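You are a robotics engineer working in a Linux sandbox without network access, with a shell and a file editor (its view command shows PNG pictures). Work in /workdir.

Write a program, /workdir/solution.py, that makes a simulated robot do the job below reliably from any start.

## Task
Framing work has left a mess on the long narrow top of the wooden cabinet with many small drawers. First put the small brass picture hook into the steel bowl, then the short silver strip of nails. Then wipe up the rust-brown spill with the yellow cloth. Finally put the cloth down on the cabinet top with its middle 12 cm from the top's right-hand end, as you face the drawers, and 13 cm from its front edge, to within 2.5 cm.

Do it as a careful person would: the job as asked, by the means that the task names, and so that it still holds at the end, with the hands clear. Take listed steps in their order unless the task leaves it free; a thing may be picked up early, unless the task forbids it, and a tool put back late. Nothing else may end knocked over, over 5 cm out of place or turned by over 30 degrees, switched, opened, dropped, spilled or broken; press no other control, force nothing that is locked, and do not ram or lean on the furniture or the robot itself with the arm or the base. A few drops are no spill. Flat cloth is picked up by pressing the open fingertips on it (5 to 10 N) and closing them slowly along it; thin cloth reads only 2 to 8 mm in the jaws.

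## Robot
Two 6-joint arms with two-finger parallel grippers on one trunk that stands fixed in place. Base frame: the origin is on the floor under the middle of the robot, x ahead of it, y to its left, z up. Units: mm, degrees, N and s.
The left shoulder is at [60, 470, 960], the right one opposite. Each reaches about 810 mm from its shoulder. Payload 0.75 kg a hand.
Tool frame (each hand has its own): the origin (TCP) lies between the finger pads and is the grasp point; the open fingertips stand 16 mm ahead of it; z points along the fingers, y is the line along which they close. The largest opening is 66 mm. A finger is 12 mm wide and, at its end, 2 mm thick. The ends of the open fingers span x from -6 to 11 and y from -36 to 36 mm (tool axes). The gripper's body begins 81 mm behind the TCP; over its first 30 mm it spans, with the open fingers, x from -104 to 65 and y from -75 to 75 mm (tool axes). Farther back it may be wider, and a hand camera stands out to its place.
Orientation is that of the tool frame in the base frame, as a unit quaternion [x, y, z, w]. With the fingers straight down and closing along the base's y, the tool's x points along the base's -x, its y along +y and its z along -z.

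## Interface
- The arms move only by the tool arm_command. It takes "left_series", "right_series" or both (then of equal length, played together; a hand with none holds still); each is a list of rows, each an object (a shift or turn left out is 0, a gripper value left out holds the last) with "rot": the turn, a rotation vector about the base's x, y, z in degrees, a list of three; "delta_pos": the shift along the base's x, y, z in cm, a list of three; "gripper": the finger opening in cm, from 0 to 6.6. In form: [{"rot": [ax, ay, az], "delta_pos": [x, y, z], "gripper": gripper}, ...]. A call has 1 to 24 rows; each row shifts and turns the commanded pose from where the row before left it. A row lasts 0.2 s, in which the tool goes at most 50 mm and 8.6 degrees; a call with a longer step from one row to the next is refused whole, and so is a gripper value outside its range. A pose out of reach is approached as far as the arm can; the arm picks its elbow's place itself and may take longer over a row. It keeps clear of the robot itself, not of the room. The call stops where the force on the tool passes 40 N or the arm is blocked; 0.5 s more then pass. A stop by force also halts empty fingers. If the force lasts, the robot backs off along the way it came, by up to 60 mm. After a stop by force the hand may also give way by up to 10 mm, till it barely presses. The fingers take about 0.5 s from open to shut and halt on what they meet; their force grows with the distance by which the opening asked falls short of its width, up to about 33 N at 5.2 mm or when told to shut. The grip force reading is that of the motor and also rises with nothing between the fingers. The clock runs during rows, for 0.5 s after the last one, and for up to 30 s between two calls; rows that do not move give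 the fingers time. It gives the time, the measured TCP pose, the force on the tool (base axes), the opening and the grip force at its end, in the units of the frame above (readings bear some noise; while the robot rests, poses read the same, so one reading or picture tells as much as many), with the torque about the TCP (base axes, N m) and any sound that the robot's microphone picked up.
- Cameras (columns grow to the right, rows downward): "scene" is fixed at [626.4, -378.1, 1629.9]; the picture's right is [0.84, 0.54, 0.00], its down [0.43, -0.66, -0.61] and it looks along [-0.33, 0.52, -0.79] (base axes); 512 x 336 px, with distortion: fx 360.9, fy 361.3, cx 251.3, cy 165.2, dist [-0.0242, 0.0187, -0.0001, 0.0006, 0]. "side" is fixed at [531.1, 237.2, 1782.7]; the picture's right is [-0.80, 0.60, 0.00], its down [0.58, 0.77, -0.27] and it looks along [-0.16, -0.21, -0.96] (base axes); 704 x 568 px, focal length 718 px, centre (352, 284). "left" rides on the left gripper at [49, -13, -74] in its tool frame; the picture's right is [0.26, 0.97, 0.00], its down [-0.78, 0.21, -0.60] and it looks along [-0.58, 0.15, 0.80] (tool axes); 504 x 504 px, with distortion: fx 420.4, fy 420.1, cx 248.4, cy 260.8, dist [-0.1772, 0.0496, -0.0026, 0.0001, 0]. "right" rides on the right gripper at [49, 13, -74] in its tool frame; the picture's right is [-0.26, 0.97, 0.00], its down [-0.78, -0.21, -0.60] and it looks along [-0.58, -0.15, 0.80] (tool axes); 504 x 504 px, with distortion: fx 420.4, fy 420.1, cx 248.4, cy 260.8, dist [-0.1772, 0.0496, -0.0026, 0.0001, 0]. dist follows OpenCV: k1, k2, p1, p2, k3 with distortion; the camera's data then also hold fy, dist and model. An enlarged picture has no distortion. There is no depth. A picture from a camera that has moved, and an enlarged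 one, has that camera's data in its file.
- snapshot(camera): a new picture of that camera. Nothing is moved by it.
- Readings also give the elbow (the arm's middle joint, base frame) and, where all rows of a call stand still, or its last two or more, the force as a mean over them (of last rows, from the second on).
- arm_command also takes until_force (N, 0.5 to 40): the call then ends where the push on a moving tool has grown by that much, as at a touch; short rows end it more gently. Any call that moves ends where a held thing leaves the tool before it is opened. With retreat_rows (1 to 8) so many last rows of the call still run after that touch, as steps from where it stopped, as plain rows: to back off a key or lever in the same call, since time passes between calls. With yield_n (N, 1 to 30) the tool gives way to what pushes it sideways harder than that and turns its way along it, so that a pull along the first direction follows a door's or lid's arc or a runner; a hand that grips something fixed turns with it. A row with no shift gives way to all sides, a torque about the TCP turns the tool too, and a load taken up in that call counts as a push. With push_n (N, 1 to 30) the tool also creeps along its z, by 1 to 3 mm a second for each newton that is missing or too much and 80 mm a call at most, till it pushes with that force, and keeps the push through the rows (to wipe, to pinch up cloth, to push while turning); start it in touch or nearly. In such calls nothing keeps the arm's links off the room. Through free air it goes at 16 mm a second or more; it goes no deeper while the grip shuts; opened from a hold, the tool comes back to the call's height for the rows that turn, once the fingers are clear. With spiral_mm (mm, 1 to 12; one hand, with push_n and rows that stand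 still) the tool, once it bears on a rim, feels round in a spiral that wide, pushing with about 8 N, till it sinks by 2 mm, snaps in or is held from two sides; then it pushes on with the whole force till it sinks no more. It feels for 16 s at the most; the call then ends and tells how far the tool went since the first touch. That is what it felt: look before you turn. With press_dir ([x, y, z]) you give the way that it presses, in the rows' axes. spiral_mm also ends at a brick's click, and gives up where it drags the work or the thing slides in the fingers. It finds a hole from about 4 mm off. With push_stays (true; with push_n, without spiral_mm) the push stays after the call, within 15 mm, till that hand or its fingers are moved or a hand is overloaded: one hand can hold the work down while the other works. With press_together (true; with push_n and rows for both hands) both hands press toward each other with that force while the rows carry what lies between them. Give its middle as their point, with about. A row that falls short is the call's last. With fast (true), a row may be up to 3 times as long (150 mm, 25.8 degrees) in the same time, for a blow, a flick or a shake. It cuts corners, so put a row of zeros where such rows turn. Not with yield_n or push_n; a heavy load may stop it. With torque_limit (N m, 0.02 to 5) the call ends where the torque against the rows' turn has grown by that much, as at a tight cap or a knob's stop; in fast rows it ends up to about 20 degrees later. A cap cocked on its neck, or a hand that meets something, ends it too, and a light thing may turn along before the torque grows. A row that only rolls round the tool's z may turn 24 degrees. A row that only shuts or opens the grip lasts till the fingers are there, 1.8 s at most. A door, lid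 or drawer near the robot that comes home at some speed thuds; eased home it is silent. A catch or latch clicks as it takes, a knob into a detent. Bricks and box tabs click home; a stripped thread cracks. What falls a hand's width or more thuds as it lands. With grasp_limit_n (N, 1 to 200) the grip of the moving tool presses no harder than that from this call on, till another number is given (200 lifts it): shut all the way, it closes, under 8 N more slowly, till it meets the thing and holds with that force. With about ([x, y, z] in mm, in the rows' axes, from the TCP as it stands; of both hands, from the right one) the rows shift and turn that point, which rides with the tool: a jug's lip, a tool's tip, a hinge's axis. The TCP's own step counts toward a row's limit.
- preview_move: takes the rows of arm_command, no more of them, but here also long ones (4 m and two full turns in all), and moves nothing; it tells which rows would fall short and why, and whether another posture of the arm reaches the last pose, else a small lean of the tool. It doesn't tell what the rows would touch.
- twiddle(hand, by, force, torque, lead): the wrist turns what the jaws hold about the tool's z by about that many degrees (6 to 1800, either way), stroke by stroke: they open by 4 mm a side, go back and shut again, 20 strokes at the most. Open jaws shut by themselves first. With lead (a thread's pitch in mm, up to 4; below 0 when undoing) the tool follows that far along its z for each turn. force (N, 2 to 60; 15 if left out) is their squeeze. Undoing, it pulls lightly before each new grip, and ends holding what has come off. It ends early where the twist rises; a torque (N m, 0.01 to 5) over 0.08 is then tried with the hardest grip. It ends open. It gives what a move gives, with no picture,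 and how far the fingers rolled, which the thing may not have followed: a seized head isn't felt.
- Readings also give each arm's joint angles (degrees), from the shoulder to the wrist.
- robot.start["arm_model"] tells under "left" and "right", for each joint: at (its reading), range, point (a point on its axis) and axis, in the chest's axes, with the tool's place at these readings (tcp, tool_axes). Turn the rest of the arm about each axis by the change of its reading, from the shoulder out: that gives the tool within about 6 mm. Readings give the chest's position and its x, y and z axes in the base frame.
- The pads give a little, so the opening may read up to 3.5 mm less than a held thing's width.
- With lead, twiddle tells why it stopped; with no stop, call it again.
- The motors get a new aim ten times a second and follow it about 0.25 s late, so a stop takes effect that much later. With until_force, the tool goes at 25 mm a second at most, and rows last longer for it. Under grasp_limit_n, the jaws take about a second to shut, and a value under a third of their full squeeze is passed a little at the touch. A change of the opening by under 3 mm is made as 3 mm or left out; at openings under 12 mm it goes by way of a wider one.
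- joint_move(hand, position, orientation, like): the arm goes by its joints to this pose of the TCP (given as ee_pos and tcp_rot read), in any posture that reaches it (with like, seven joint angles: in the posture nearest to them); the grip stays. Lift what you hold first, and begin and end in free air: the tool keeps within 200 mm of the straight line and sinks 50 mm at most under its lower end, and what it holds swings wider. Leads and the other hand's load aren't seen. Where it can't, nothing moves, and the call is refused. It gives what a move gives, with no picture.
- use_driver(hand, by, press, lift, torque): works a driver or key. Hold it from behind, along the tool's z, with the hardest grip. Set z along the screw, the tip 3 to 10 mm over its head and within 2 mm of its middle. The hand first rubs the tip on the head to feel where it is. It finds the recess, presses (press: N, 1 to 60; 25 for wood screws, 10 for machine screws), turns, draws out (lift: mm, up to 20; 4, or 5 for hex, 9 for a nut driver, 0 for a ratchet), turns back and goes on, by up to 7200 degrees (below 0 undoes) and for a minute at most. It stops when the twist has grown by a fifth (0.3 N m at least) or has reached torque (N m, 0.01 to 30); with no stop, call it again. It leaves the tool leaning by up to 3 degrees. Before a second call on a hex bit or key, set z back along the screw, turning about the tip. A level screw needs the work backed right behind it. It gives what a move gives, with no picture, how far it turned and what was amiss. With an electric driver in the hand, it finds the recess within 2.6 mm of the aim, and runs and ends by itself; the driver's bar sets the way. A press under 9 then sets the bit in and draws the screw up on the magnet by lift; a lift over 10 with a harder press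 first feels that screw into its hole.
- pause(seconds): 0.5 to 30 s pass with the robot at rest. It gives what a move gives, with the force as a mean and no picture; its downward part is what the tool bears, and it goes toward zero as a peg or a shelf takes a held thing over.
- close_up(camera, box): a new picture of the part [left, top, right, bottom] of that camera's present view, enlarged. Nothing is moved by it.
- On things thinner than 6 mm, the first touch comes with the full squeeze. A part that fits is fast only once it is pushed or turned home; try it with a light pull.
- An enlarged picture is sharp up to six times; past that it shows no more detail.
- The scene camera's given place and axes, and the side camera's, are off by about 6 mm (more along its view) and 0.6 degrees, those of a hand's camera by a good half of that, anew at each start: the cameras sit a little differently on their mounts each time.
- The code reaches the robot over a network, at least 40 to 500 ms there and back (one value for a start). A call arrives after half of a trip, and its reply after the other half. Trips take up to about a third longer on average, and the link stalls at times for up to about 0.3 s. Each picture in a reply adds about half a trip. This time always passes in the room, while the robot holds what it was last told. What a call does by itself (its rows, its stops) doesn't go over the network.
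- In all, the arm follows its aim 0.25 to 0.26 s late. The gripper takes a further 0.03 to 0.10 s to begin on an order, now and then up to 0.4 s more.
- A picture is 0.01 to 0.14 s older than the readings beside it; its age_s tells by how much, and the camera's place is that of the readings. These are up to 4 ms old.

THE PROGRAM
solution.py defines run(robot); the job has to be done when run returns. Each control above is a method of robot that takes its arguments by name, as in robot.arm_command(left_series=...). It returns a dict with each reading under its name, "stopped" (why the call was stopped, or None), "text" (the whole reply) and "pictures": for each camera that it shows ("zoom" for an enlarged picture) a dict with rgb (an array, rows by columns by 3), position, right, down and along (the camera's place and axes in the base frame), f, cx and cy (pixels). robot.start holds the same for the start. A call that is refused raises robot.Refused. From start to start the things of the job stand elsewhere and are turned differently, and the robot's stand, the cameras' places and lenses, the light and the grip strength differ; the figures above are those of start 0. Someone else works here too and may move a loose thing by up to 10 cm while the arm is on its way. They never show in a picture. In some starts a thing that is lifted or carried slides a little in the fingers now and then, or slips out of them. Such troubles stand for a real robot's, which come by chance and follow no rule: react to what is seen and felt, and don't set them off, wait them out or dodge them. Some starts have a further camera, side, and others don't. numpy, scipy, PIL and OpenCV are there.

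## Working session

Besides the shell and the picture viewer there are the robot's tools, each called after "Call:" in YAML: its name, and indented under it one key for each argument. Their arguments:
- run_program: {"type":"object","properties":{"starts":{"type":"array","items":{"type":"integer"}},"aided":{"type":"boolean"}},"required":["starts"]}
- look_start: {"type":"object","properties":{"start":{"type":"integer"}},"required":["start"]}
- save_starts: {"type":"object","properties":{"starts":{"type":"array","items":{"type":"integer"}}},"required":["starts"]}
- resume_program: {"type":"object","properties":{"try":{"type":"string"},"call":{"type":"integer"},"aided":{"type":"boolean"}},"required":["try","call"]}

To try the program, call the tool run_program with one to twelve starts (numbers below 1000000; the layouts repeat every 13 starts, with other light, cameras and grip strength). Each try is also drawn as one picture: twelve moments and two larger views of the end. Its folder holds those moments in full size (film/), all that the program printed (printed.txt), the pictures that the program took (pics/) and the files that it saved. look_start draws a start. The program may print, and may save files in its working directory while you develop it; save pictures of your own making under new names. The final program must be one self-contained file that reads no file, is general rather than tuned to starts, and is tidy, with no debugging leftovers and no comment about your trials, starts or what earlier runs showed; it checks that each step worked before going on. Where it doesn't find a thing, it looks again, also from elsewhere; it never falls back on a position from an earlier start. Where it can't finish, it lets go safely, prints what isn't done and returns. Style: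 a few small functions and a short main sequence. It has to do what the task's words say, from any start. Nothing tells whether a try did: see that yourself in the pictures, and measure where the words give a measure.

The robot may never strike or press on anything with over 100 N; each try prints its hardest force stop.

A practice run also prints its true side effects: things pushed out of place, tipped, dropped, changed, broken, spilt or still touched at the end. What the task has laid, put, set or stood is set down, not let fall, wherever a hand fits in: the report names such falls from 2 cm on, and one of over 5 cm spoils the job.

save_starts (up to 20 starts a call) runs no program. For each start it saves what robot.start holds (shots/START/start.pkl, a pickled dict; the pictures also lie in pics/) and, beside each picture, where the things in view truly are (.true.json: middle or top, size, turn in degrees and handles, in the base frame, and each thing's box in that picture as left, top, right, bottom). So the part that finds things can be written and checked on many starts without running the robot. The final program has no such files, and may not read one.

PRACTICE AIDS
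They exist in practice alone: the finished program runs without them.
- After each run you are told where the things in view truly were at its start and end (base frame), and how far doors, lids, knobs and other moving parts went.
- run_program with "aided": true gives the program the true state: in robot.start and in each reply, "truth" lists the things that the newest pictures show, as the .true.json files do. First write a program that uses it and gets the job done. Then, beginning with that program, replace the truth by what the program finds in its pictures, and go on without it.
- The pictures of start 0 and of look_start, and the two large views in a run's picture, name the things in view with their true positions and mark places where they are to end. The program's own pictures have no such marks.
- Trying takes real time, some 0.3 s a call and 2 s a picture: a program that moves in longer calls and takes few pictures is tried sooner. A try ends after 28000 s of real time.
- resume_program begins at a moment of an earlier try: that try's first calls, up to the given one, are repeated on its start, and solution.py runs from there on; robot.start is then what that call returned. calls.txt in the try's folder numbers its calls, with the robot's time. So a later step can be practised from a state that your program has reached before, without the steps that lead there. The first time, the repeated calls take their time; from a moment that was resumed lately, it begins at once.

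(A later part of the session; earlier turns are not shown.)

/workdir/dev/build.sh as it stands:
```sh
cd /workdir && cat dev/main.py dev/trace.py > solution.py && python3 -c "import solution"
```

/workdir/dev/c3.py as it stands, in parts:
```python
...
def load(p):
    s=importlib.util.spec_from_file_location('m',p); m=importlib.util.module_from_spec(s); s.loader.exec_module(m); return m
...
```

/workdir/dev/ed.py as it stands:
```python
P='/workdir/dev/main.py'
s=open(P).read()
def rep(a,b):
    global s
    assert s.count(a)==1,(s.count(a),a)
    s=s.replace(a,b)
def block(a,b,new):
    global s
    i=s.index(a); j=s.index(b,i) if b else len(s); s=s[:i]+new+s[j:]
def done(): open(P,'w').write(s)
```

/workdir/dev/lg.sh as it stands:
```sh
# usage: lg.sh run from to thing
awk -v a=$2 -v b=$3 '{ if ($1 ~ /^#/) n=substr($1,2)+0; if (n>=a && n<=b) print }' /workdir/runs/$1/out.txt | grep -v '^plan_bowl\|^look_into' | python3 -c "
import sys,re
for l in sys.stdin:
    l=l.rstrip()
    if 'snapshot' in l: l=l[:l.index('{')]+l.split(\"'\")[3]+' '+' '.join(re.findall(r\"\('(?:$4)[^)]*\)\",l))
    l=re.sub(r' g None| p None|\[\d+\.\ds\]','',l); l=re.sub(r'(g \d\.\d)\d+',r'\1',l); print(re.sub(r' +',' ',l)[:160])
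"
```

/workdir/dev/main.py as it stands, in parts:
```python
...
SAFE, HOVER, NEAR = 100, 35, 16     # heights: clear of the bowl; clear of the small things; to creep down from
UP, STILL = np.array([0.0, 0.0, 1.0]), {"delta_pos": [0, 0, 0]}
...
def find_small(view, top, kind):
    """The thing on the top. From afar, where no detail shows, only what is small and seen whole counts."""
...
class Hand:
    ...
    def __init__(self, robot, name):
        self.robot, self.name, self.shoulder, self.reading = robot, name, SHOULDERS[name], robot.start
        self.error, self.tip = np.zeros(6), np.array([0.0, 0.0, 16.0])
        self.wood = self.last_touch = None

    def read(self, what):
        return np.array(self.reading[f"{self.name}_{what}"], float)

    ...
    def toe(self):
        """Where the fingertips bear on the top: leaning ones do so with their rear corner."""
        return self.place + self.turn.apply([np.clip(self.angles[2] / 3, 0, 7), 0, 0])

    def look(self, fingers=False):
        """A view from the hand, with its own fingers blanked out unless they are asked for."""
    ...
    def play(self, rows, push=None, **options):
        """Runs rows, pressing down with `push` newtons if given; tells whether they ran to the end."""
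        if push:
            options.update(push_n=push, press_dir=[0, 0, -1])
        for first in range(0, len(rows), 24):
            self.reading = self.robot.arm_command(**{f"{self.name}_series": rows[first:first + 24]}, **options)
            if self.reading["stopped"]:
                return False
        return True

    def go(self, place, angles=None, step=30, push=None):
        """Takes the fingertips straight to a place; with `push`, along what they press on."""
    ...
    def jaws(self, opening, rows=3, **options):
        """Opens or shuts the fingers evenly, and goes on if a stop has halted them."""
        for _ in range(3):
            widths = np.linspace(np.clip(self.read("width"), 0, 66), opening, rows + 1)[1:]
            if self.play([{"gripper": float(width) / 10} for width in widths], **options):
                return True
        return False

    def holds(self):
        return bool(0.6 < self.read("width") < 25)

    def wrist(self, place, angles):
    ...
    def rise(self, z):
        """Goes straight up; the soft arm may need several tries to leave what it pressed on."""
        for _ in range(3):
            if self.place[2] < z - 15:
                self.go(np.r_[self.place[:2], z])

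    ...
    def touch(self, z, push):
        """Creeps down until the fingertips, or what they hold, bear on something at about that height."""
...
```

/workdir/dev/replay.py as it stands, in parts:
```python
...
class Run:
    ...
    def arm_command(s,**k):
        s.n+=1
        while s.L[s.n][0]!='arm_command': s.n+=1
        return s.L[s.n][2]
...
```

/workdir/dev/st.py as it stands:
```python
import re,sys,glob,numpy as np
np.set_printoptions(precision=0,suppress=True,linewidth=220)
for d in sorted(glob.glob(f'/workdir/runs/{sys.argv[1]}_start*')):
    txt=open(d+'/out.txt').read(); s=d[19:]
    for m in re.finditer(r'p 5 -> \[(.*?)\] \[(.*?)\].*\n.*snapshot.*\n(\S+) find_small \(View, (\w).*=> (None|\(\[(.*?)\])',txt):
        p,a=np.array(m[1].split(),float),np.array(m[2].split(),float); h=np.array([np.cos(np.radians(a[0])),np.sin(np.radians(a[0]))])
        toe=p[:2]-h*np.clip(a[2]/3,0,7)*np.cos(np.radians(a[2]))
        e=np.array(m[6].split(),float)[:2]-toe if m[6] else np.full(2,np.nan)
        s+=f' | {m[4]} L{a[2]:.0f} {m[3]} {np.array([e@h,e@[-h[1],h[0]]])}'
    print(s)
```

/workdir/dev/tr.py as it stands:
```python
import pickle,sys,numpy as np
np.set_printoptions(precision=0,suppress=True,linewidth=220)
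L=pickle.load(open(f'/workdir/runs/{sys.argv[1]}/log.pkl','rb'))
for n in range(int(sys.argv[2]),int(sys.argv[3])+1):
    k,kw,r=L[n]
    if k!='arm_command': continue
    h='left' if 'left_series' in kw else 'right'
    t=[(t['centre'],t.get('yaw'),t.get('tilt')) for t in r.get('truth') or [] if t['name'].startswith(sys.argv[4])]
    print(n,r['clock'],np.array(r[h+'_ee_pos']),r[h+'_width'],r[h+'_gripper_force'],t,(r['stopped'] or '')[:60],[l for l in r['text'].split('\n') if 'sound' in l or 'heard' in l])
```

View /workdir/v/a.png

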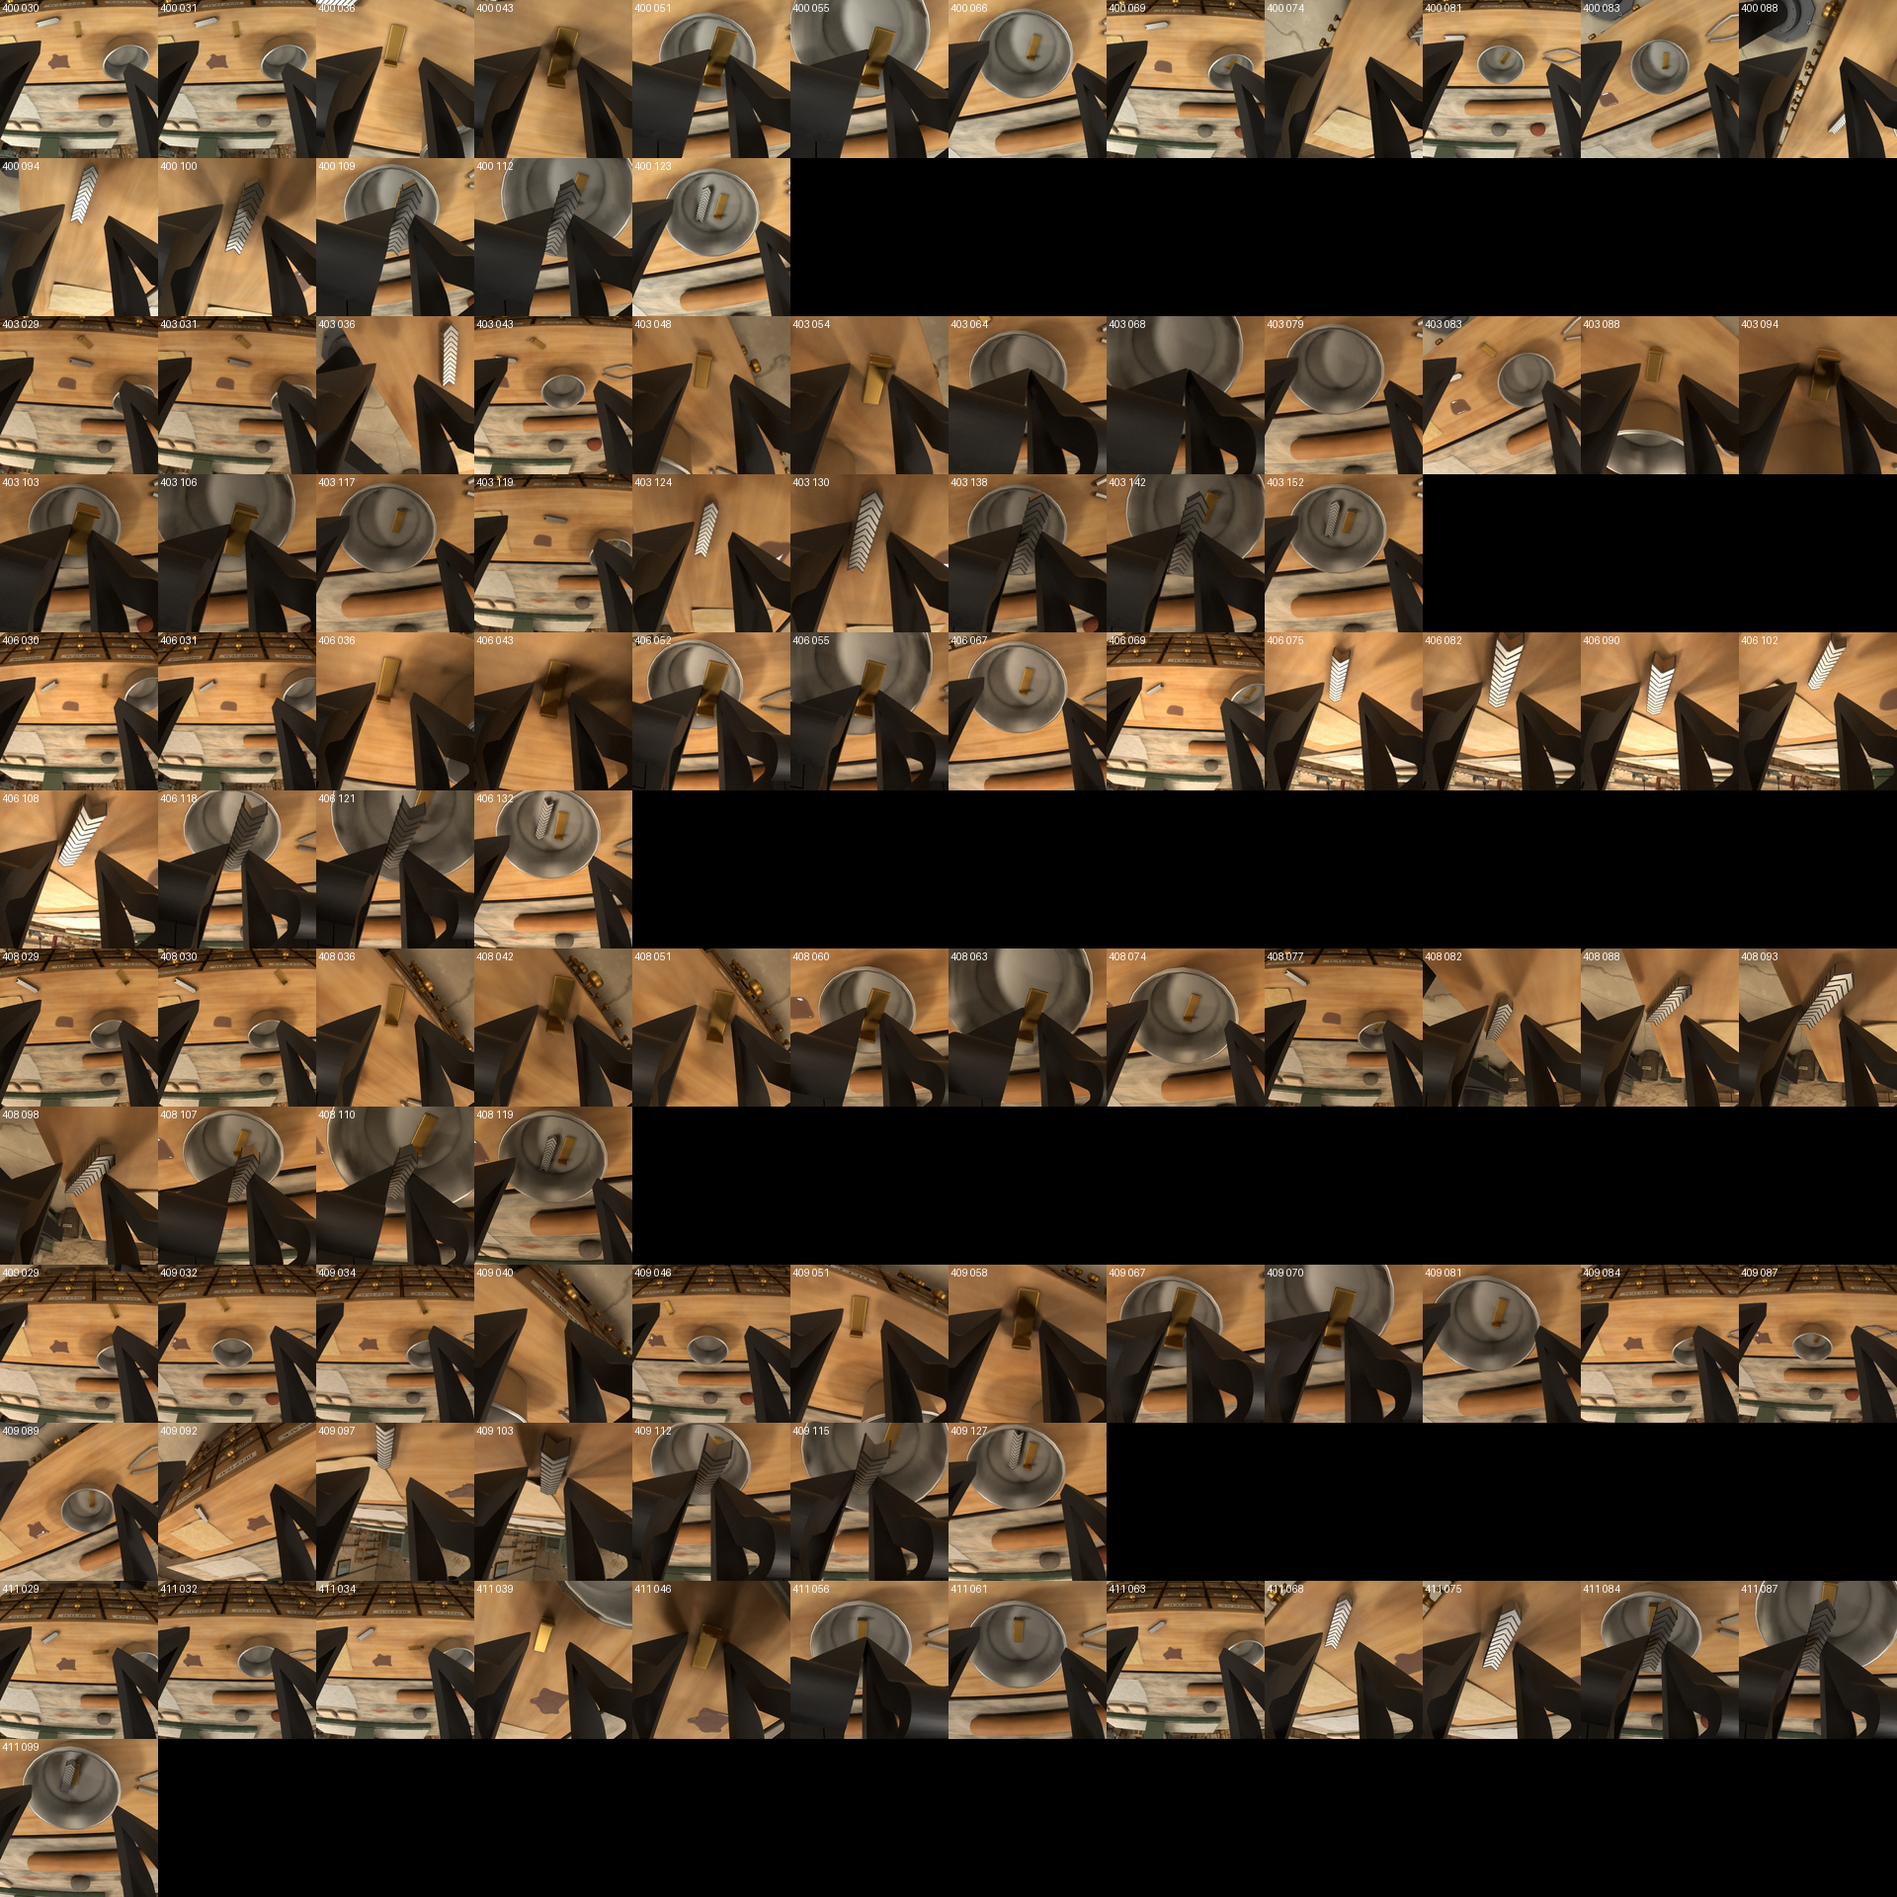

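```bash
cd /workdir; cp dev/main.py dev/main_034.py; sh dev/build.sh
```

```text
(no output)
```

Call:
run_program:
  starts: [403,406,408]
  aided: true

```text
start 403: the program ran to its end; ended at 214 s after 117 calls; force stops 0; side effects: none; picture: runs/035_start403/film.png
truly, at the start (base frame, mm): picture hook middle [386.0, 118.0, 865.0], turned -131.0 degrees; weighing bowl middle [523.0, 264.0, 888.0], turned -70.0 degrees; nail strip middle [441.0, 110.0, 863.0], turned 78.0 degrees; chamois cloth middle [493.0, -123.0, 859.0], its own corners [[415.0, -40.0, 864.0], [410.0, -196.0, 859.0], [567.0, -204.0, 860.0], [572.0, -47.0, 859.0]], 100% lying open; glaze library top top [490.0, 500.0, 858.0], turned -90.0 degrees; deep cream drawer middle [447.0, -53.0, 780.0], slid to 0.0 (shut 0.0, open 172.0); deep teal drawer middle [447.0, 105.0, 780.0], slid to 0.0 (shut 0.0, open 172.0); deep grey drawer middle [447.0, -211.0, 780.0], slid to 0.0 (shut 0.0, open 172.0); deep black drawer middle [447.0, 263.0, 780.0], slid to 0.0 (shut 0.0, open 172.0)
truly, at the end (base frame, mm): picture hook middle [526.0, 278.0, 871.0], turned -25.0 degrees; weighing bowl middle [524.0, 264.0, 888.0], turned -70.0 degrees; nail strip middle [519.0, 256.0, 869.0], turned 155.0 degrees; chamois cloth middle [495.0, -190.0, 863.0], its own corners [[435.0, -101.0, 863.0], [407.0, -254.0, 859.0], [562.0, -272.0, 860.0], [569.0, -119.0, 878.0]], 95% lying open; glaze library top top [490.0, 500.0, 858.0], turned -90.0 degrees; deep teal drawer middle [447.0, 105.0, 780.0], slid to 0.0 (shut 0.0, open 172.0); deep grey drawer middle [447.0, -211.0, 780.0], slid to 0.0 (shut 0.0, open 172.0); deep black drawer middle [447.0, 263.0, 780.0],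 slid to 0.0 (shut 0.0, open 172.0); deep cream drawer middle [447.0, -53.0, 780.0], slid to 0.0 (shut 0.0, open 172.0)
truly, parts that move: deep cream drawer slides from 0 (shut) to 172 (open) mm: 0 at the start, 0 to 0 on the way, 0 at the end; deep teal drawer slides from 0 (shut) to 172 (open) mm: 0 at the start, 0 to 0 on the way, 0 at the end; deep grey drawer slides from 0 (shut) to 172 (open) mm: 0 at the start, 0 to 0 on the way, 0 at the end; deep black drawer slides from 0 (shut) to 172 (open) mm: 0 at the start, 0 to 0 on the way, 0 at the end; mid grey drawer slides from 0 (shut) to 172 (open) mm: 0 at the start, 0 to 0 on the way, 0 at the end; mid cream drawer slides from 0 (shut) to 172 (open) mm: 0 at the start, 0 to 0 on the way, 0 at the end; mid teal drawer slides from 0 (shut) to 172 (open) mm: 0 at the start, 0 to 0 on the way, 0 at the end; mid black drawer slides from 0 (shut) to 172 (open) mm: 0 at the start, 0 to 0 on the way, 0 at the end
All done.

start 406: the program ran to its end; ended at 219 s after 124 calls; force stops 0; side effects: none; picture: runs/035_start406/film.png
truly, at the start (base frame, mm): picture hook middle [465.0, 173.0, 865.0], turned 0.0 degrees; weighing bowl middle [476.0, 282.0, 888.0], turned -44.0 degrees; nail strip middle [481.0, 12.0, 863.0], turned -57.0 degrees; chamois cloth middle [543.0, -123.0, 859.0], its own corners [[465.0, -40.0, 864.0], [460.0, -196.0, 859.0], [617.0, -204.0, 860.0], [622.0, -46.0, 859.0]], 100% lying open; glaze library top top [540.0, 500.0, 858.0], turned -90.0 degrees; deep teal drawer middle [497.0, 105.0, 780.0], slid to 0.0 (shut 0.0, open 172.0); deep black drawer middle [497.0, 263.0, 780.0], slid to 0.0 (shut 0.0, open 172.0); deep cream drawer middle [497.0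, -53.0, 780.0], slid to 0.0 (shut 0.0, open 172.0); deep grey drawer middle [497.0, -211.0, 780.0], slid to 0.0 (shut 0.0, open 172.0)
truly, at the end (base frame, mm): picture hook middle [475.0, 298.0, 871.0], turned -23.0 degrees; weighing bowl middle [475.0, 286.0, 888.0], turned -43.0 degrees; nail strip middle [471.0, 274.0, 869.0], turned -26.0 degrees; chamois cloth middle [543.0, -193.0, 863.0], its own corners [[487.0, -105.0, 863.0], [455.0, -258.0, 859.0], [611.0, -274.0, 860.0], [615.0, -118.0, 869.0]], 94% lying open; glaze library top top [540.0, 500.0, 858.0], turned -90.0 degrees; deep teal drawer middle [497.0, 105.0, 780.0], slid to 0.0 (shut 0.0, open 172.0); deep black drawer middle [497.0, 263.0, 780.0], slid to 0.0 (shut 0.0, open 172.0); deep cream drawer middle [497.0, -53.0, 780.0], slid to 0.0 (shut 0.0, open 172.0); deep grey drawer middle [497.0, -211.0, 780.0], slid to 0.0 (shut 0.0, open 172.0)
truly, parts that move: deep teal drawer slides from 0 (shut) to 172 (open) mm: 0 at the start, 0 to 0 on the way, 0 at the end; deep black drawer slides from 0 (shut) to 172 (open) mm: 0 at the start, 0 to 0 on the way, 0 at the end; deep cream drawer slides from 0 (shut) to 172 (open) mm: 0 at the start, 0 to 0 on the way, 0 at the end; deep grey drawer slides from 0 (shut) to 172 (open) mm: 0 at the start, 0 to 0 on the way, 0 at the end; mid grey drawer slides from 0 (shut) to 172 (open) mm: 0 at the start, 0 to 0 on the way, 0 at the end; mid cream drawer slides from 0 (shut) to 172 (open) mm: 0 at the start, 0 to 0 on the way, 0 at the end; mid teal drawer slides from 0 (shut) to 172 (open) mm: 0 at the start, 0 to 0 on the way, 0 at the end; mid black drawer slides from 0 (shut) to 172 (open) mm: 0 at the start, 0 to 0 on the way, 0 at the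 end
All done.

start 408: the program ran to its end; ended at 218 s after 125 calls; force stops 0; side effects: none; picture: runs/035_start408/film.png
truly, at the start (base frame, mm): picture hook middle [380.0, 231.0, 865.0], turned 40.0 degrees; weighing bowl middle [533.0, 204.0, 888.0], turned -17.0 degrees; nail strip middle [386.0, -9.0, 863.0], turned 50.0 degrees; chamois cloth middle [493.0, -123.0, 859.0], its own corners [[415.0, -40.0, 864.0], [410.0, -196.0, 859.0], [567.0, -204.0, 860.0], [572.0, -47.0, 859.0]], 100% lying open; glaze library top top [490.0, 500.0, 858.0], turned -90.0 degrees; deep cream drawer middle [447.0, -53.0, 780.0], slid to 0.0 (shut 0.0, open 172.0); deep grey drawer middle [447.0, -211.0, 780.0], slid to 0.0 (shut 0.0, open 172.0); deep black drawer middle [447.0, 263.0, 780.0], slid to 0.0 (shut 0.0, open 172.0); deep teal drawer middle [447.0, 105.0, 780.0], slid to 0.0 (shut 0.0, open 172.0); mid cream drawer middle [447.0, -53.0, 687.0], slid to 0.0 (shut 0.0, open 172.0)
truly, at the end (base frame, mm): picture hook middle [534.0, 223.0, 871.0], turned -29.0 degrees; weighing bowl middle [535.0, 207.0, 888.0], turned -16.0 degrees; nail strip middle [542.0, 192.0, 869.0], turned 150.0 degrees; chamois cloth middle [489.0, -187.0, 862.0], its own corners [[413.0, -110.0, 861.0], [403.0, -254.0, 859.0], [558.0, -270.0, 859.0], [569.0, -116.0, 859.0]], 97% lying open; glaze library top top [490.0, 500.0, 858.0], turned -90.0 degrees; deep teal drawer middle [447.0, 105.0, 780.0], slid to 0.0 (shut 0.0, open 172.0); deep grey drawer middle [447.0, -211.0, 780.0], slid to 0.0 (shut 0.0, open 172.0); deep black drawer middle [447.0, 263.0, 780.0], slid to 0.0 (shut 0.0, open 172.0); deep cream drawer middle [447.0,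 -53.0, 780.0], slid to 0.0 (shut 0.0, open 172.0); mid teal drawer middle [447.0, 105.0, 687.0], slid to 0.0 (shut 0.0, open 172.0)
truly, parts that move: deep cream drawer slides from 0 (shut) to 172 (open) mm: 0 at the start, 0 to 0 on the way, 0 at the end; deep grey drawer slides from 0 (shut) to 172 (open) mm: 0 at the start, 0 to 0 on the way, 0 at the end; deep black drawer slides from 0 (shut) to 172 (open) mm: 0 at the start, 0 to 0 on the way, 0 at the end; deep teal drawer slides from 0 (shut) to 172 (open) mm: 0 at the start, 0 to 0 on the way, 0 at the end; mid cream drawer slides from 0 (shut) to 172 (open) mm: 0 at the start, 0 to 0 on the way, 0 at the end; mid grey drawer slides from 0 (shut) to 172 (open) mm: 0 at the start, 0 to 0 on the way, 0 at the end; mid teal drawer slides from 0 (shut) to 172 (open) mm: 0 at the start, 0 to 0 on the way, 0 at the end; mid black drawer slides from 0 (shut) to 172 (open) mm: 0 at the start, 0 to 0 on the way, 0 at the end
All done.
```

```bash
cd /workdir; sed -n 38,66p runs/034_start403/calls.txt | tr '\n' ';'; echo; sh dev/lg.sh 035_start408 60 92 nail | cut -c1-160; python3 dev/tr.py 035_start408 62 90 nail | cut -c1-110
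```

```text
38 59.5 s arm_command;39 59.7 s snapshot;40 62.1 s arm_command;41 63.1 s arm_command;42 65.4 s arm_command;43 67.8 s arm_command;44 68.0 s snapshot;45 71.4 s arm_command;46 72.8 s arm_command;47 74.0 s arm_command;48 75.0 s arm_command;49 76.9 s arm_command;50 79.2 s arm_command;51 81.1 s arm_command;52 81.3 s snapshot;53 83.0 s arm_command;54 84.0 s arm_command;55 84.2 s snapshot;56 86.1 s arm_command;57 88.5 s arm_command;58 90.8 s arm_command;59 92.6 s arm_command;60 94.1 s arm_command;61 95.1 s arm_command;62 96.6 s arm_command;63 97.8 s arm_command;64 98.0 s snapshot;65 100.9 s arm_command;66 102.4 s arm_command;
 #60 snapshot left ('nail ', [386.0, -9.0, 863.0], 50.0, 0)
0.59 find_small (View, strip) => ([379.4 -34.6 850.2], 54.53) 
plan_grip (left, strip, ([379.4 -34.6 850.2], 54.53)) => (28.82, [-112.7 -4. 20. ]) 
 #61 t88.2 l n3 d [ 0. 0. 64.8] -> [392.7 -3.8 933.6] [-126.2 -1. 15. ] F [-7 7 -5] w 27.0
 #62 t89.1 l n1 d [ 0. 0. 16.6] -> [394.1 -5.2 957.2] [-126.2 -0.3 15.2] F [-12 14 -6] w 27.0
 #63 t90.4 l n3 d [-10.7 -17.9 -7.3] -> [386.6 -22.1 948. ] [-112.5 -4.2 19. ] F [ 13 -14 4] w 27.0
 #64 t91.7 l n3 d [ -2.5 -1.2 -62.9] -> [381. -23.3 885.5] [-112.3 -3.8 20. ] F [ 10 -11 1] w 27.0
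 #65 t93.0 l n3 d [0 0 0] g 3.2 -> [380.1 -23.6 884.6] [-112.6 -3.8 20.4] F [ 10 -11 1] w 32.9
 #66 snapshot left ('nail ', [386.0, -9.0, 863.0], 50.0, 0)
0.78 find_small (View, strip) => ([383.4 -36.7 850.2], 54.53) 
 #67 t95.8 l n1 d [ 1.1 -19.1 -4. ] -> [381.6 -41.1 888.2] [-112.6 -3.5 20.7] F [-15 19 -3] w 32.9
 #68 t96.7 l n1 d [ -0.4 -1.7 -19.5] -> [380.1 -42.5 871.8] [-112.6 -4.1 19.8] F [-10 15 3] w 32.9
 #69 t98.9 l n8 d [0 0 0] p 5 -> [381.9 -43.6 871.7] [-112.3 -3.7 19.9] F [-5 8 6] w 32.2
 #70 snapshot left ('nail ', [387.0, -10.0, 863.0], 53.0, 0)
0.65 find_small (View, strip) => ([388.5 -18.7 850.2], 59.53) 
 #71 t101.4 l n1 d [ 4.6 19. 8.7] -> [379. -34.2 871.9] [-113.7 -4.1 20.5] F [ 15 -23 3] w 33.5
 #72 t102.3 l n1 d [ 7.1 9.5 -3.4] -> [379.9 -27.5 871.7] [-113.6 -4.1 20.6] F [ 11 -23 5] w 33.1
 #73 t104.5 l n8 d [0 0 0] p 5 -> [380.4 -27.4 871.5] [-113.3 -3.6 20.8] F [ 8 -18 10] w 32.8
 #74 snapshot left ('nail ', [387.0, -10.0, 863.0], 53.0, 0)
0.54 find_small (View, strip) => ([386.5 -19.7 850.2], 59.53) 
straddle (left, strip, ([383.4 -36.7 850.2], 54.53), [-112.7 -4. 20. ]) => True 
 #75 t114.3 l n6 d [0 0 0] g 0.0 -> [388. -21.1 871.2] [-112.6 -3.3 20.3] F [ 0 -4 6] w 10.8
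 #76 t115.2 l n1 d [0 0 0] -> [388. -21.1 871.2] [-112.6 -3.3 20.3] F [ 1 -3 6] w 11.3
pick_up (left, strip, ([385.6 -14.7 850.2], 49.53)) => True 
 #77 t116.4 l n3 d [ 0. 0. 79.] -> [388. -13.7 916.3] [-112.1 -6.1 18.2] F [ 0 0 -7] w 11.5
 #78 t117.5 l n2 d [ 0. 0. 33.9] -> [389.9 -15.1 957.7] [-112.2 -5.5 18.5] F [-6 5 -6] w 11.5
 #79 t120.6 l n12 d [119.6 225.5 2.8] -> [516.8 218.3 969.3] [-29.2 2.3 11. ] F [-5 3 -7] w 11.5
 #80 snapshot left ('nail ', [513.0, 221.0, 959.0], 150.0, 14)
0.46 find_bowl (View) => [549.4 201. 850.2] 
 #81 t122.6 l n2 d [ 31.9 -27.8 -18.9] -> [547.7 195.5 960.5] [-28.5 0.4 12.4] F [-18 9 -5] w 11.5
 #82 t123.7 l n2 d [ 1.1 -5.5 -40.2] -> [553.2 188.2 925.3] [-28.5 -0.1 11.5] F [ 3 -1 6] w 11.5
 #83 snapshot left ('nail ', [548.0, 190.0, 915.0], 150.0, 13)
bowl_has_moved (View) => False 
 #84 t126.1 l n4 d [ -4.7 1.8 -53.1] -> [547.6 188.8 877. ] [-29. -0.3 11.7] F [-8 5 7] w 11.7
 #85 t128.4 l n8 d [0 0 0] p 4 -> [547.6 188.7 876.4] [-29. -0.3 11.7] F [-1 1 7] w 11.7
 #86 t129.9 l n3 d [0 0 0] g 2.1 -> [546.8 187.9 875.7] [-29.1 -0.3 11.6] F [ 5 -2 10] w 20.5
set_in_bowl (left, strip) => True 
 #87 t131.2 l n3 d [ 0. 0. 74.5] -> [540.9 191.3 915.9] [-28.9 -0.1 8.3] F [ 0 1 -7] w 20.5
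 #88 t132.2 l n2 d [ 0. 0. 34.3] -> [543.9 189.5 951.4] [-28.9 -0.1 8.3] F [ 0 0 -7] w 20.5
 #89 t133.7 l n3 d [0 0 0] g 6.6 -> [544.3 189.3 956.2] [-29. -0.2 8.5] F [ 4 -1 -4] w 65.5
 #90 t134.8 l n2 d [-25.7 28.5 4. ] -> [521.8 215.2 963.7] [-28.8 -0. 8.6] F [ 19 -11 2] w 65.5
 #91 snapshot left ('nail ', [542.0, 192.0, 869.0], 150.0, 0)
0.39 find_bowl (View) => [546.4 204. 850.2] 
0.72 lies_in_bowl (View, strip) => True 
put_in_bowl (left, strip) => None 
 #92 t139.4 l n9 d [-200.9 -106.9 126.3] -> [ 321.4 107.8 1094.5] [-15.3 1.5 8.9] F [ 0 -1 -7] w 65.5
62 89.1 [395.   3. 967.] 27.0 0.1 [([386.0, -9.0, 863.0], 50.0, 0)]  []
63 90.4 [386. -14. 957.] 27.0 0.0 [([386.0, -9.0, 863.0], 50.0, 0)]  []
64 91.7 [381. -14. 895.] 27.0 0.1 [([386.0, -9.0, 863.0], 50.0, 0)]  []
65 93.0 [380. -15. 894.] 32.9 0.0 [([386.0, -9.0, 863.0], 50.0, 0)]  []
67 95.8 [381. -32. 897.] 32.9 0.0 [([386.0, -9.0, 863.0], 50.0, 0)]  []
68 96.7 [380. -34. 881.] 32.9 0.1 [([386.0, -9.0, 863.0], 51.0, 0)]  []
69 98.9 [382. -35. 881.] 32.2 0.2 [([387.0, -10.0, 863.0], 53.0, 0)]  []
71 101.4 [379. -25. 881.] 33.5 1.0 [([387.0, -10.0, 863.0], 53.0, 0)]  []
72 102.3 [380. -19. 881.] 33.1 0.6 [([387.0, -10.0, 863.0], 53.0, 0)]  []
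73 104.5 [380. -18. 880.] 32.8 0.1 [([387.0, -10.0, 863.0], 53.0, 0)]  []
75 114.3 [388. -12. 880.] 10.8 32.6 [([389.0, -8.0, 863.0], 66.0, 1)]  []
76 115.2 [388. -12. 880.] 11.3 6.8 [([388.0, -8.0, 863.0], 66.0, 1)]  []
77 116.4 [388.  -6. 926.] 11.5 7.5 [([389.0, 0.0, 908.0], 66.0, 4)]  []
78 117.5 [390.  -7. 967.] 11.5 7.8 [([392.0, -1.0, 949.0], 66.0, 3)]  []
79 120.6 [510. 216. 979.] 11.5 7.3 [([512.0, 220.0, 959.0], 150.0, 14)]  []
81 122.6 [540. 193. 970.] 11.5 7.6 [([543.0, 197.0, 950.0], 151.0, 12)]  []
82 123.7 [546. 186. 935.] 11.5 7.4 [([548.0, 190.0, 915.0], 150.0, 13)]  []
84 126.1 [540. 187. 887.] 11.7 6.0 [([543.0, 191.0, 869.0], 150.0, 0)]  []
85 128.4 [540. 187. 886.] 11.7 5.6 [([543.0, 191.0, 869.0], 150.0, 0)]  []
86 129.9 [540. 186. 886.] 20.5 0.0 [([543.0, 191.0, 869.0], 150.0, 0)]  []
87 131.2 [535. 189. 926.] 20.5 0.1 [([542.0, 192.0, 869.0], 150.0, 0)]  []
88 132.2 [538. 187. 962.] 20.5 0.1 [([542.0, 192.0, 869.0], 150.0, 0)]  []
89 133.7 [538. 187. 966.] 65.5 0.0 [([542.0, 192.0, 869.0], 150.0, 0)]  []
90 134.8 [515. 213. 974.] 65.5 0.1 [([542.0, 192.0, 869.0], 150.0, 0)]  []
```

```bash
cd /workdir; cat > solution.py <<'E'
def run(robot):
    r = robot.start
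    print(r["clock"], r["left_ee_pos"], r["left_width"], r["left_gripper_force"], r["stopped"])
    for k in range(3):
        r = robot.arm_command(left_series=[{"delta_pos": [0, 0, 0]}] * 3)
        print(r["clock"], r["left_ee_pos"], r["left_width"], r["left_gripper_force"], r["stopped"])
E
python3 dev/st.py 033 035 2>&1 | tail -16
```

```text
tart300 | p L10 0.86 [2. 3.] | s L26 0.81 [12. -3.] | s L26 0.82 [-3. -2.]
tart312 | p L-0 0.84 [-0. -3.] | s L0 0.68 [-3. -4.]
tart313 | p L10 0.89 [3. 2.] | s L26 0.07 [nan nan] | s L26 0.83 [12.  1.]
tart314 | p L1 0.79 [-1.  1.] | s L26 0.63 [11.  2.] | s L20 0.65 [9. 1.]
tart315 | p L1 0.75 [-7.  1.] | s L26 0.79 [-14.  -3.] | s L27 0.80 [-1. -1.]
tart316 | p L6 0.85 [-1.  2.] | s L15 0.62 [-1. -0.]
tart317 | p L0 0.77 [-8.  0.] | s L15 0.48 [-11.  -3.]
tart318 | p L-0 0.87 [ 1. -0.] | s L41 0.76 [-9.  1.]
tart319 | p L0 0.82 [ 1. -4.] | s L36 0.62 [1. 3.]
tart320 | p L0 0.69 [ 1. -3.] | s L15 0.87 [-3.  0.]
tart321 | p L0 0.87 [-1. -1.] | s L16 0.78 [-10.  -2.]
tart322 | p L0 0.84 [-6.  1.] | s L6 0.80 [-9. -2.]
```

Call:
resume_program:
  try: "034_start403"
  call: 51

```text
start 403: the program ran to its end; ended at 85 s after 3 calls; force stops 0; side effects: none; picture: runs/036_start403/film.png
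truly, at the start (base frame, mm): picture hook middle [386.0, 118.0, 865.0], turned -131.0 degrees; weighing bowl middle [523.0, 264.0, 888.0], turned -70.0 degrees; nail strip middle [441.0, 110.0, 863.0], turned 78.0 degrees; chamois cloth middle [493.0, -123.0, 859.0], its own corners [[415.0, -40.0, 864.0], [410.0, -196.0, 859.0], [567.0, -204.0, 860.0], [572.0, -47.0, 859.0]], 100% lying open; glaze library top top [490.0, 500.0, 858.0], turned -90.0 degrees; deep cream drawer middle [447.0, -53.0, 780.0], slid to 0.0 (shut 0.0, open 172.0); deep teal drawer middle [447.0, 105.0, 780.0], slid to 0.0 (shut 0.0, open 172.0); deep grey drawer middle [447.0, -211.0, 780.0], slid to 0.0 (shut 0.0, open 172.0); deep black drawer middle [447.0, 263.0, 780.0], slid to 0.0 (shut 0.0, open 172.0)
truly, at the end (base frame, mm): picture hook middle [433.0, 224.0, 865.0], turned -159.0 degrees; weighing bowl middle [523.0, 264.0, 888.0], turned -70.0 degrees; nail strip middle [441.0, 110.0, 863.0], turned 78.0 degrees; chamois cloth middle [493.0, -123.0, 859.0], its own corners [[415.0, -40.0, 864.0], [410.0, -196.0, 859.0], [567.0, -204.0, 860.0], [572.0, -47.0, 859.0]], 100% lying open; glaze library top top [490.0, 500.0, 858.0], turned -90.0 degrees; deep black drawer middle [447.0, 263.0, 780.0], slid to 0.0 (shut 0.0, open 172.0); rolling pin middle [710.0, 300.0, 886.0], turned 92.0 degrees; deep red drawer middle [447.0, 421.0, 780.0], slid to 0.0 (shut 0.0, open 172.0); dipping tongs leg middle [491.0, 521.0, 862.0], turned to 0.0 degrees (shut 0.0, open 40.0); dipping tongs middle [488.0, 524.0, 862.0], turned -90.0 degrees; deep teal drawer middle [447.0, 105.0, 780.0], slid to 0.0 (shut 0.0, open 172.0); mid black drawer middle [447.0, 263.0, 687.0], slid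 to 0.0 (shut 0.0, open 172.0); mid red drawer middle [447.0, 421.0, 687.0], slid to 0.0 (shut 0.0, open 172.0); mid teal drawer middle [447.0, 105.0, 687.0], slid to 0.0 (shut 0.0, open 172.0); deep yellow drawer middle [447.0, 579.0, 780.0], slid to 0.0 (shut 0.0, open 172.0); deep grey drawer middle [447.0, -211.0, 780.0], slid to 0.0 (shut 0.0, open 172.0)
truly, parts that move: deep cream drawer slides from 0 (shut) to 172 (open) mm: 0 at the start, 0 to 0 on the way, 0 at the end; deep teal drawer slides from 0 (shut) to 172 (open) mm: 0 at the start, 0 to 0 on the way, 0 at the end; deep grey drawer slides from 0 (shut) to 172 (open) mm: 0 at the start, 0 to 0 on the way, 0 at the end; deep black drawer slides from 0 (shut) to 172 (open) mm: 0 at the start, 0 to 0 on the way, 0 at the end; mid grey drawer slides from 0 (shut) to 172 (open) mm: 0 at the start, 0 to 0 on the way, 0 at the end; mid cream drawer slides from 0 (shut) to 172 (open) mm: 0 at the start, 0 to 0 on the way, 0 at the end; mid teal drawer slides from 0 (shut) to 172 (open) mm: 0 at the start, 0 to 0 on the way, 0 at the end; mid black drawer slides from 0 (shut) to 172 (open) mm: 0 at the start, 0 to 0 on the way, 0 at the end
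81.1 [490.3, 283.1, 990.6] 0.7 0.0 None
82.4 [490.7, 283.1, 990.7] 0.7 0.1 None
83.8 [490.9, 283.2, 991.0] 0.7 0.1 None
85.2 [491.2, 283.2, 991.1] 0.7 0.2 None
```

```bash
cd /workdir; python3 - <<'E'
import glob,pickle,numpy as np
cl=[];sm=[];em=[]
for f in sorted(glob.glob('runs/02[79]_*/log.pkl')+glob.glob('runs/03[35]_*/log.pkl')):
    L=pickle.load(open(f,'rb')); cmd={'left':6.6,'right':6.6}; new='03' in f[5:8]
    for k,kw,r in L[25:]:
        if k!='arm_command': continue
        h='left' if 'left_series' in kw else 'right'
        for row in kw[h+'_series']:
            if 'gripper' in row: cmd[h]=row['gripper']
        if cmd[h]==0:
            w,F=r[h+'_width'],r[h+'_gripper_force']
            if h=='right': cl.append((w,F))
            elif new: sm.append((w,F))
cl=np.array(cl); sm=np.array(sm)
print('cloth widths',np.unique(cl[:,0],return_counts=True)); print('cloth force',np.percentile(cl[cl[:,0]>0.6,1],[0,1,50,100]))
print('small',np.unique(sm[:,0],return_counts=True)); print('small force',np.sort(sm[sm[:,0]>5,1])[:12]); print(sm[sm[:,0]<5])
E
```

```text
cloth widths (array([0. , 1.7, 1.9, 2.1, 2.2, 2.3, 2.4, 2.5, 2.6, 2.7, 2.8, 2.9, 3. ,
       3.1, 3.2, 3.4, 3.5, 3.6, 3.8, 4. , 4.2, 4.5, 5.8]), array([ 1,  5, 12,  9, 73, 24, 14,  5, 11,  6, 17,  4,  8,  2,  9, 13,  2,
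        1,  5,  2,  7,  4,  1]))
cloth force [ 3.     3.466 22.85  33.9  ]
small (array([ 0. , 10.6, 10.8, 10.9, 11. , 11.1, 11.2, 11.3, 11.4, 11.5, 11.6,
       11.7, 12.1, 12.8, 12.9, 13. , 13.1, 13.4, 13.5, 13.6, 13.7, 13.8,
       13.9]), array([10,  1,  2,  7,  3,  2,  1,  1, 18, 66, 59, 15,  1,  2,  5,  5,  3,
       19, 40, 61, 31,  1,  1]))
small force [0.  0.  4.3 4.6 4.6 4.8 4.8 4.8 4.8 4.9 4.9 5. ]
[[ 0.  25.9]
 [ 0.  25.9]
 [ 0.  25.4]
 [ 0.  25.5]
 [ 0.  26. ]
 [ 0.  25.8]
 [ 0.  25.6]
 [ 0.   3.4]
 [ 0.   3.5]
 [ 0.   2.8]]
```

```bash
cd /workdir; python3 - <<'E'
import glob,pickle,numpy as np
for f in sorted(glob.glob('runs/02[3579]_*/log.pkl')+glob.glob('runs/03[35]_*/log.pkl')):
    L=pickle.load(open(f,'rb')); cmd={'left':6.6,'right':6.6}
    for i,(k,kw,r) in enumerate(L):
        if k!='arm_command' or i<25: continue
        h='left' if 'left_series' in kw else 'right'
        for row in kw[h+'_series']:
            if 'gripper' in row: cmd[h]=row['gripper']
        w,F=r[h+'_width'],r[h+'_gripper_force']
        if cmd[h]==0 and w>0.3 and F<4.2: print(f[5:17],i,h,w,F,len(kw[h+'_series']),kw.get('push_n'),(r['stopped'] or '')[:70])
E
```

```text
023_start25/ 133 right 3.2 3.8 14 6 
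023_start25/ 134 right 3.1 4.1 24 5 
023_start25/ 135 right 3.0 3.4 24 5 
023_start25/ 136 right 3.0 3.4 9 5 
023_start25/ 138 right 3.0 3.8 1 5 
023_start25/ 139 right 3.0 3.6 1 5 
027_start204 121 right 3.4 4.1 1 5 
027_start207 85 left 11.8 0.0 2 None 
029_start302 124 right 3.4 3.6 24 5 
029_start302 126 right 3.2 3.0 15 5 
029_start302 128 right 3.2 3.4 1 5 
029_start302 129 right 3.2 3.9 1 5 
033_start314 75 left 12.1 0.0 1 None 
033_start315 114 right 3.8 3.8 24 5 
033_start316 39 left 13.9 0.0 1 None 
033_start317 104 right 4.5 3.1 14 6 
033_start321 102 right 2.9 3.7 14 6 
```

Call:
resume_program:
  try: "034_start403"
  call: 50

```text
start 403: the program ran to its end; ended at 83 s after 3 calls; force stops 0; side effects: none; picture: runs/037_start403/film.png
truly, at the start (base frame, mm): picture hook middle [386.0, 118.0, 865.0], turned -131.0 degrees; weighing bowl middle [523.0, 264.0, 888.0], turned -70.0 degrees; nail strip middle [441.0, 110.0, 863.0], turned 78.0 degrees; chamois cloth middle [493.0, -123.0, 859.0], its own corners [[415.0, -40.0, 864.0], [410.0, -196.0, 859.0], [567.0, -204.0, 860.0], [572.0, -47.0, 859.0]], 100% lying open; glaze library top top [490.0, 500.0, 858.0], turned -90.0 degrees; deep cream drawer middle [447.0, -53.0, 780.0], slid to 0.0 (shut 0.0, open 172.0); deep teal drawer middle [447.0, 105.0, 780.0], slid to 0.0 (shut 0.0, open 172.0); deep grey drawer middle [447.0, -211.0, 780.0], slid to 0.0 (shut 0.0, open 172.0); deep black drawer middle [447.0, 263.0, 780.0], slid to 0.0 (shut 0.0, open 172.0)
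truly, at the end (base frame, mm): picture hook middle [433.0, 224.0, 865.0], turned -159.0 degrees; weighing bowl middle [523.0, 264.0, 888.0], turned -70.0 degrees; nail strip middle [441.0, 110.0, 863.0], turned 78.0 degrees; chamois cloth middle [493.0, -123.0, 859.0], its own corners [[415.0, -40.0, 864.0], [410.0, -196.0, 859.0], [567.0, -204.0, 860.0], [572.0, -47.0, 859.0]], 100% lying open; glaze library top top [490.0, 500.0, 858.0], turned -90.0 degrees; deep black drawer middle [447.0, 263.0, 780.0], slid to 0.0 (shut 0.0, open 172.0); deep teal drawer middle [447.0, 105.0, 780.0], slid to 0.0 (shut 0.0, open 172.0); deep red drawer middle [447.0, 421.0, 780.0], slid to 0.0 (shut 0.0, open 172.0); rolling pin middle [710.0, 300.0, 886.0], turned 92.0 degrees; mid black drawer middle [447.0, 263.0, 687.0], slid to 0.0 (shut 0.0, open 172.0); dipping tongs middle [488.0, 524.0, 862.0], turned -90.0 degrees; dipping tongs leg middle [491.0, 521.0, 862.0], turned to 0.0 degrees (shut 0.0, open 40.0); mid teal drawer middle [447.0, 105.0, 687.0], slid to 0.0 (shut 0.0, open 172.0); mid red drawer middle [447.0, 421.0, 687.0], slid to 0.0 (shut 0.0, open 172.0); deep cream drawer middle [447.0, -53.0, 780.0], slid to 0.0 (shut 0.0, open 172.0); deep grey drawer middle [447.0, -211.0, 780.0], slid to 0.0 (shut 0.0, open 172.0)
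truly, parts that move: deep cream drawer slides from 0 (shut) to 172 (open) mm: 0 at the start, 0 to 0 on the way, 0 at the end; deep teal drawer slides from 0 (shut) to 172 (open) mm: 0 at the start, 0 to 0 on the way, 0 at the end; deep grey drawer slides from 0 (shut) to 172 (open) mm: 0 at the start, 0 to 0 on the way, 0 at the end; deep black drawer slides from 0 (shut) to 172 (open) mm: 0 at the start, 0 to 0 on the way, 0 at the end; mid grey drawer slides from 0 (shut) to 172 (open) mm: 0 at the start, 0 to 0 on the way, 0 at the end; mid cream drawer slides from 0 (shut) to 172 (open) mm: 0 at the start, 0 to 0 on the way, 0 at the end; mid teal drawer slides from 0 (shut) to 172 (open) mm: 0 at the start, 0 to 0 on the way, 0 at the end; mid black drawer slides from 0 (shut) to 172 (open) mm: 0 at the start, 0 to 0 on the way, 0 at the end
79.2 [449.1, 242.0, 996.9] 0.7 0.0 stopped in row 6 (left hand): the held thing left the tool; the commanded pose is now the measured one
80.5 [449.1, 241.9, 997.0] 0.7 0.1 None
81.9 [449.2, 241.8, 997.1] 0.7 0.1 None
83.2 [449.2, 241.8, 997.2] 0.7 0.1 None
```

```bash
cd /workdir; python3 - <<'E'
exec(open('/workdir/dev/ed.py').read())
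rep("""        self.wood = self.last_touch = None
""","""        self.wood, self.last_touch, self.lost = None, None, False
""")
rep("""            if self.reading["stopped"]:
                return False
""","""            if self.reading["stopped"]:
                self.lost |= "left the tool" in self.reading["stopped"]
                return False
""")
rep("""        for _ in range(3):
            widths = np.linspace(""","""        for _ in range(3):
            self.lost = False
            widths = np.linspace(""")
rep("""        return bool(0.6 < self.read("width") < 25)""","""        return bool(1 < self.read("width") < 25) and not self.lost""")
rep("""    for _ in range(3):
        hand.rise(top.z + HOVER)
        aim = thing.place + hand.place - hand.toe
        for height in (NEAR + 12, NEAR):
            hand.go(aim + height * UP, angles)
        if not hand.touch(top.z, 5):
            return False
        thing = find_small(hand.look(), top, kind._replace(height=kind.height + hand.toe[2] - top.z))
""","""    felt = 0        # how much higher the top is felt than it is seen
    for _ in range(3):
        hand.rise(top.z + felt + HOVER)
        aim = thing.place + hand.place - hand.toe
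        for height in (NEAR + 12, NEAR):
            hand.go(aim + (felt + height) * UP, angles)
        if not hand.touch(top.z, 5):
            return False
        felt = hand.toe[2] - top.z
        thing = find_small(hand.look(), top, kind._replace(height=kind.height + felt))
""")
done()
E
sh dev/build.sh; python3 - <<'E'
import glob,pickle,numpy as np
for f in sorted(glob.glob('/workdir/runs/*/log.pkl')):
    try: L=pickle.load(open(f,'rb'))
    except Exception: continue
    cmd={'left':6.6,'right':6.6}; seen=set()
    for i,(k,kw,r) in enumerate(L):
        if k!='arm_command': continue
        h='left' if 'left_series' in kw else 'right'
        for row in kw[h+'_series']:
            if 'gripper' in row: cmd[h]=row['gripper']
        w=r[h+'_width']
        if cmd[h]==0 and 0.15<w<1.7 and (h,w) not in seen: seen.add((h,w)); print(f.split('/')[-2],i,h,w,r[h+'_gripper_force'],(r['stopped'] or '')[:60])
E
```

```text
Traceback (most recent call last):
  File "<stdin>", line 6, in <module>
ValueError: not enough values to unpack (expected 3, got 2)
```

```bash
cd /workdir; python3 - <<'E'
import glob,pickle,numpy as np
n=0
for f in sorted(glob.glob('/workdir/runs/*/log.pkl')):
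    try: L=pickle.load(open(f,'rb')); assert len(L[0])==3
    except Exception: continue
    cmd={'left':6.6,'right':6.6}; seen=set(); n+=1
    for i,(k,kw,r) in enumerate(L):
        if k!='arm_command': continue
        h='left' if kw.get('left_series') else 'right'
        for row in kw[h+'_series']:
            if 'gripper' in row: cmd[h]=row['gripper']
        w=r[h+'_width']
        if cmd[h]==0 and 0.15<w<1.7 and (h,w) not in seen: seen.add((h,w)); print(f.split('/')[-2],i,h,w,r[h+'_gripper_force'],(r['stopped'] or '')[:60])
print(n)
E
diff dev/main_034.py dev/main.py
```

```text
341c341
<         self.wood = self.last_touch = None
---
>         self.wood, self.last_touch, self.lost = None, None, False
382a383
>                 self.lost |= "left the tool" in self.reading["stopped"]
401a403
>             self.lost = False
408c410
<         return bool(0.6 < self.read("width") < 25)
---
>         return bool(1 < self.read("width") < 25) and not self.lost
542a545
>     felt = 0        # how much higher the top is felt than it is seen
544c547
<         hand.rise(top.z + HOVER)
---
>         hand.rise(top.z + felt + HOVER)
547c550
<             hand.go(aim + height * UP, angles)
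---
>             hand.go(aim + (felt + height) * UP, angles)
550c553,554
<         thing = find_small(hand.look(), top, kind._replace(height=kind.height + hand.toe[2] - top.z))
---
>         felt = hand.toe[2] - top.z
>         thing = find_small(hand.look(), top, kind._replace(height=kind.height + felt))Traceback (most recent call last):
  File "<stdin>", line 7, in <module>
ValueError: too many values to unpack (expected 3)
```

```bash
cd /workdir; python3 - <<'E'
import glob,pickle,numpy as np
n=0
for f in sorted(glob.glob('/workdir/runs/*/log.pkl')):
    try:
        L=pickle.load(open(f,'rb'))
        cmd={'left':6.6,'right':6.6}; seen=set()
        for i,(k,kw,r) in enumerate(L):
            if k!='arm_command': continue
            h='left' if kw.get('left_series') else 'right'
            for row in kw[h+'_series']:
                if 'gripper' in row: cmd[h]=row['gripper']
            w=r[h+'_width']
            if cmd[h]==0 and 0.15<w<1.7 and (h,w) not in seen: seen.add((h,w)); print(f.split('/')[-2],i,h,w,r[h+'_gripper_force'],(r['stopped'] or '')[:60])
        n+=1
    except Exception: continue
print(n)
E
```

```text
010_start6 101 right 1.3 33.1 
014_start8 106 right 0.5 2.4 
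022_start40 76 left 1.3 0.1 
026_start105 140 right 1.5 32.8 
026_start106 121 right 1.3 3.3 
026_start106 122 right 1.1 2.9 
98
```

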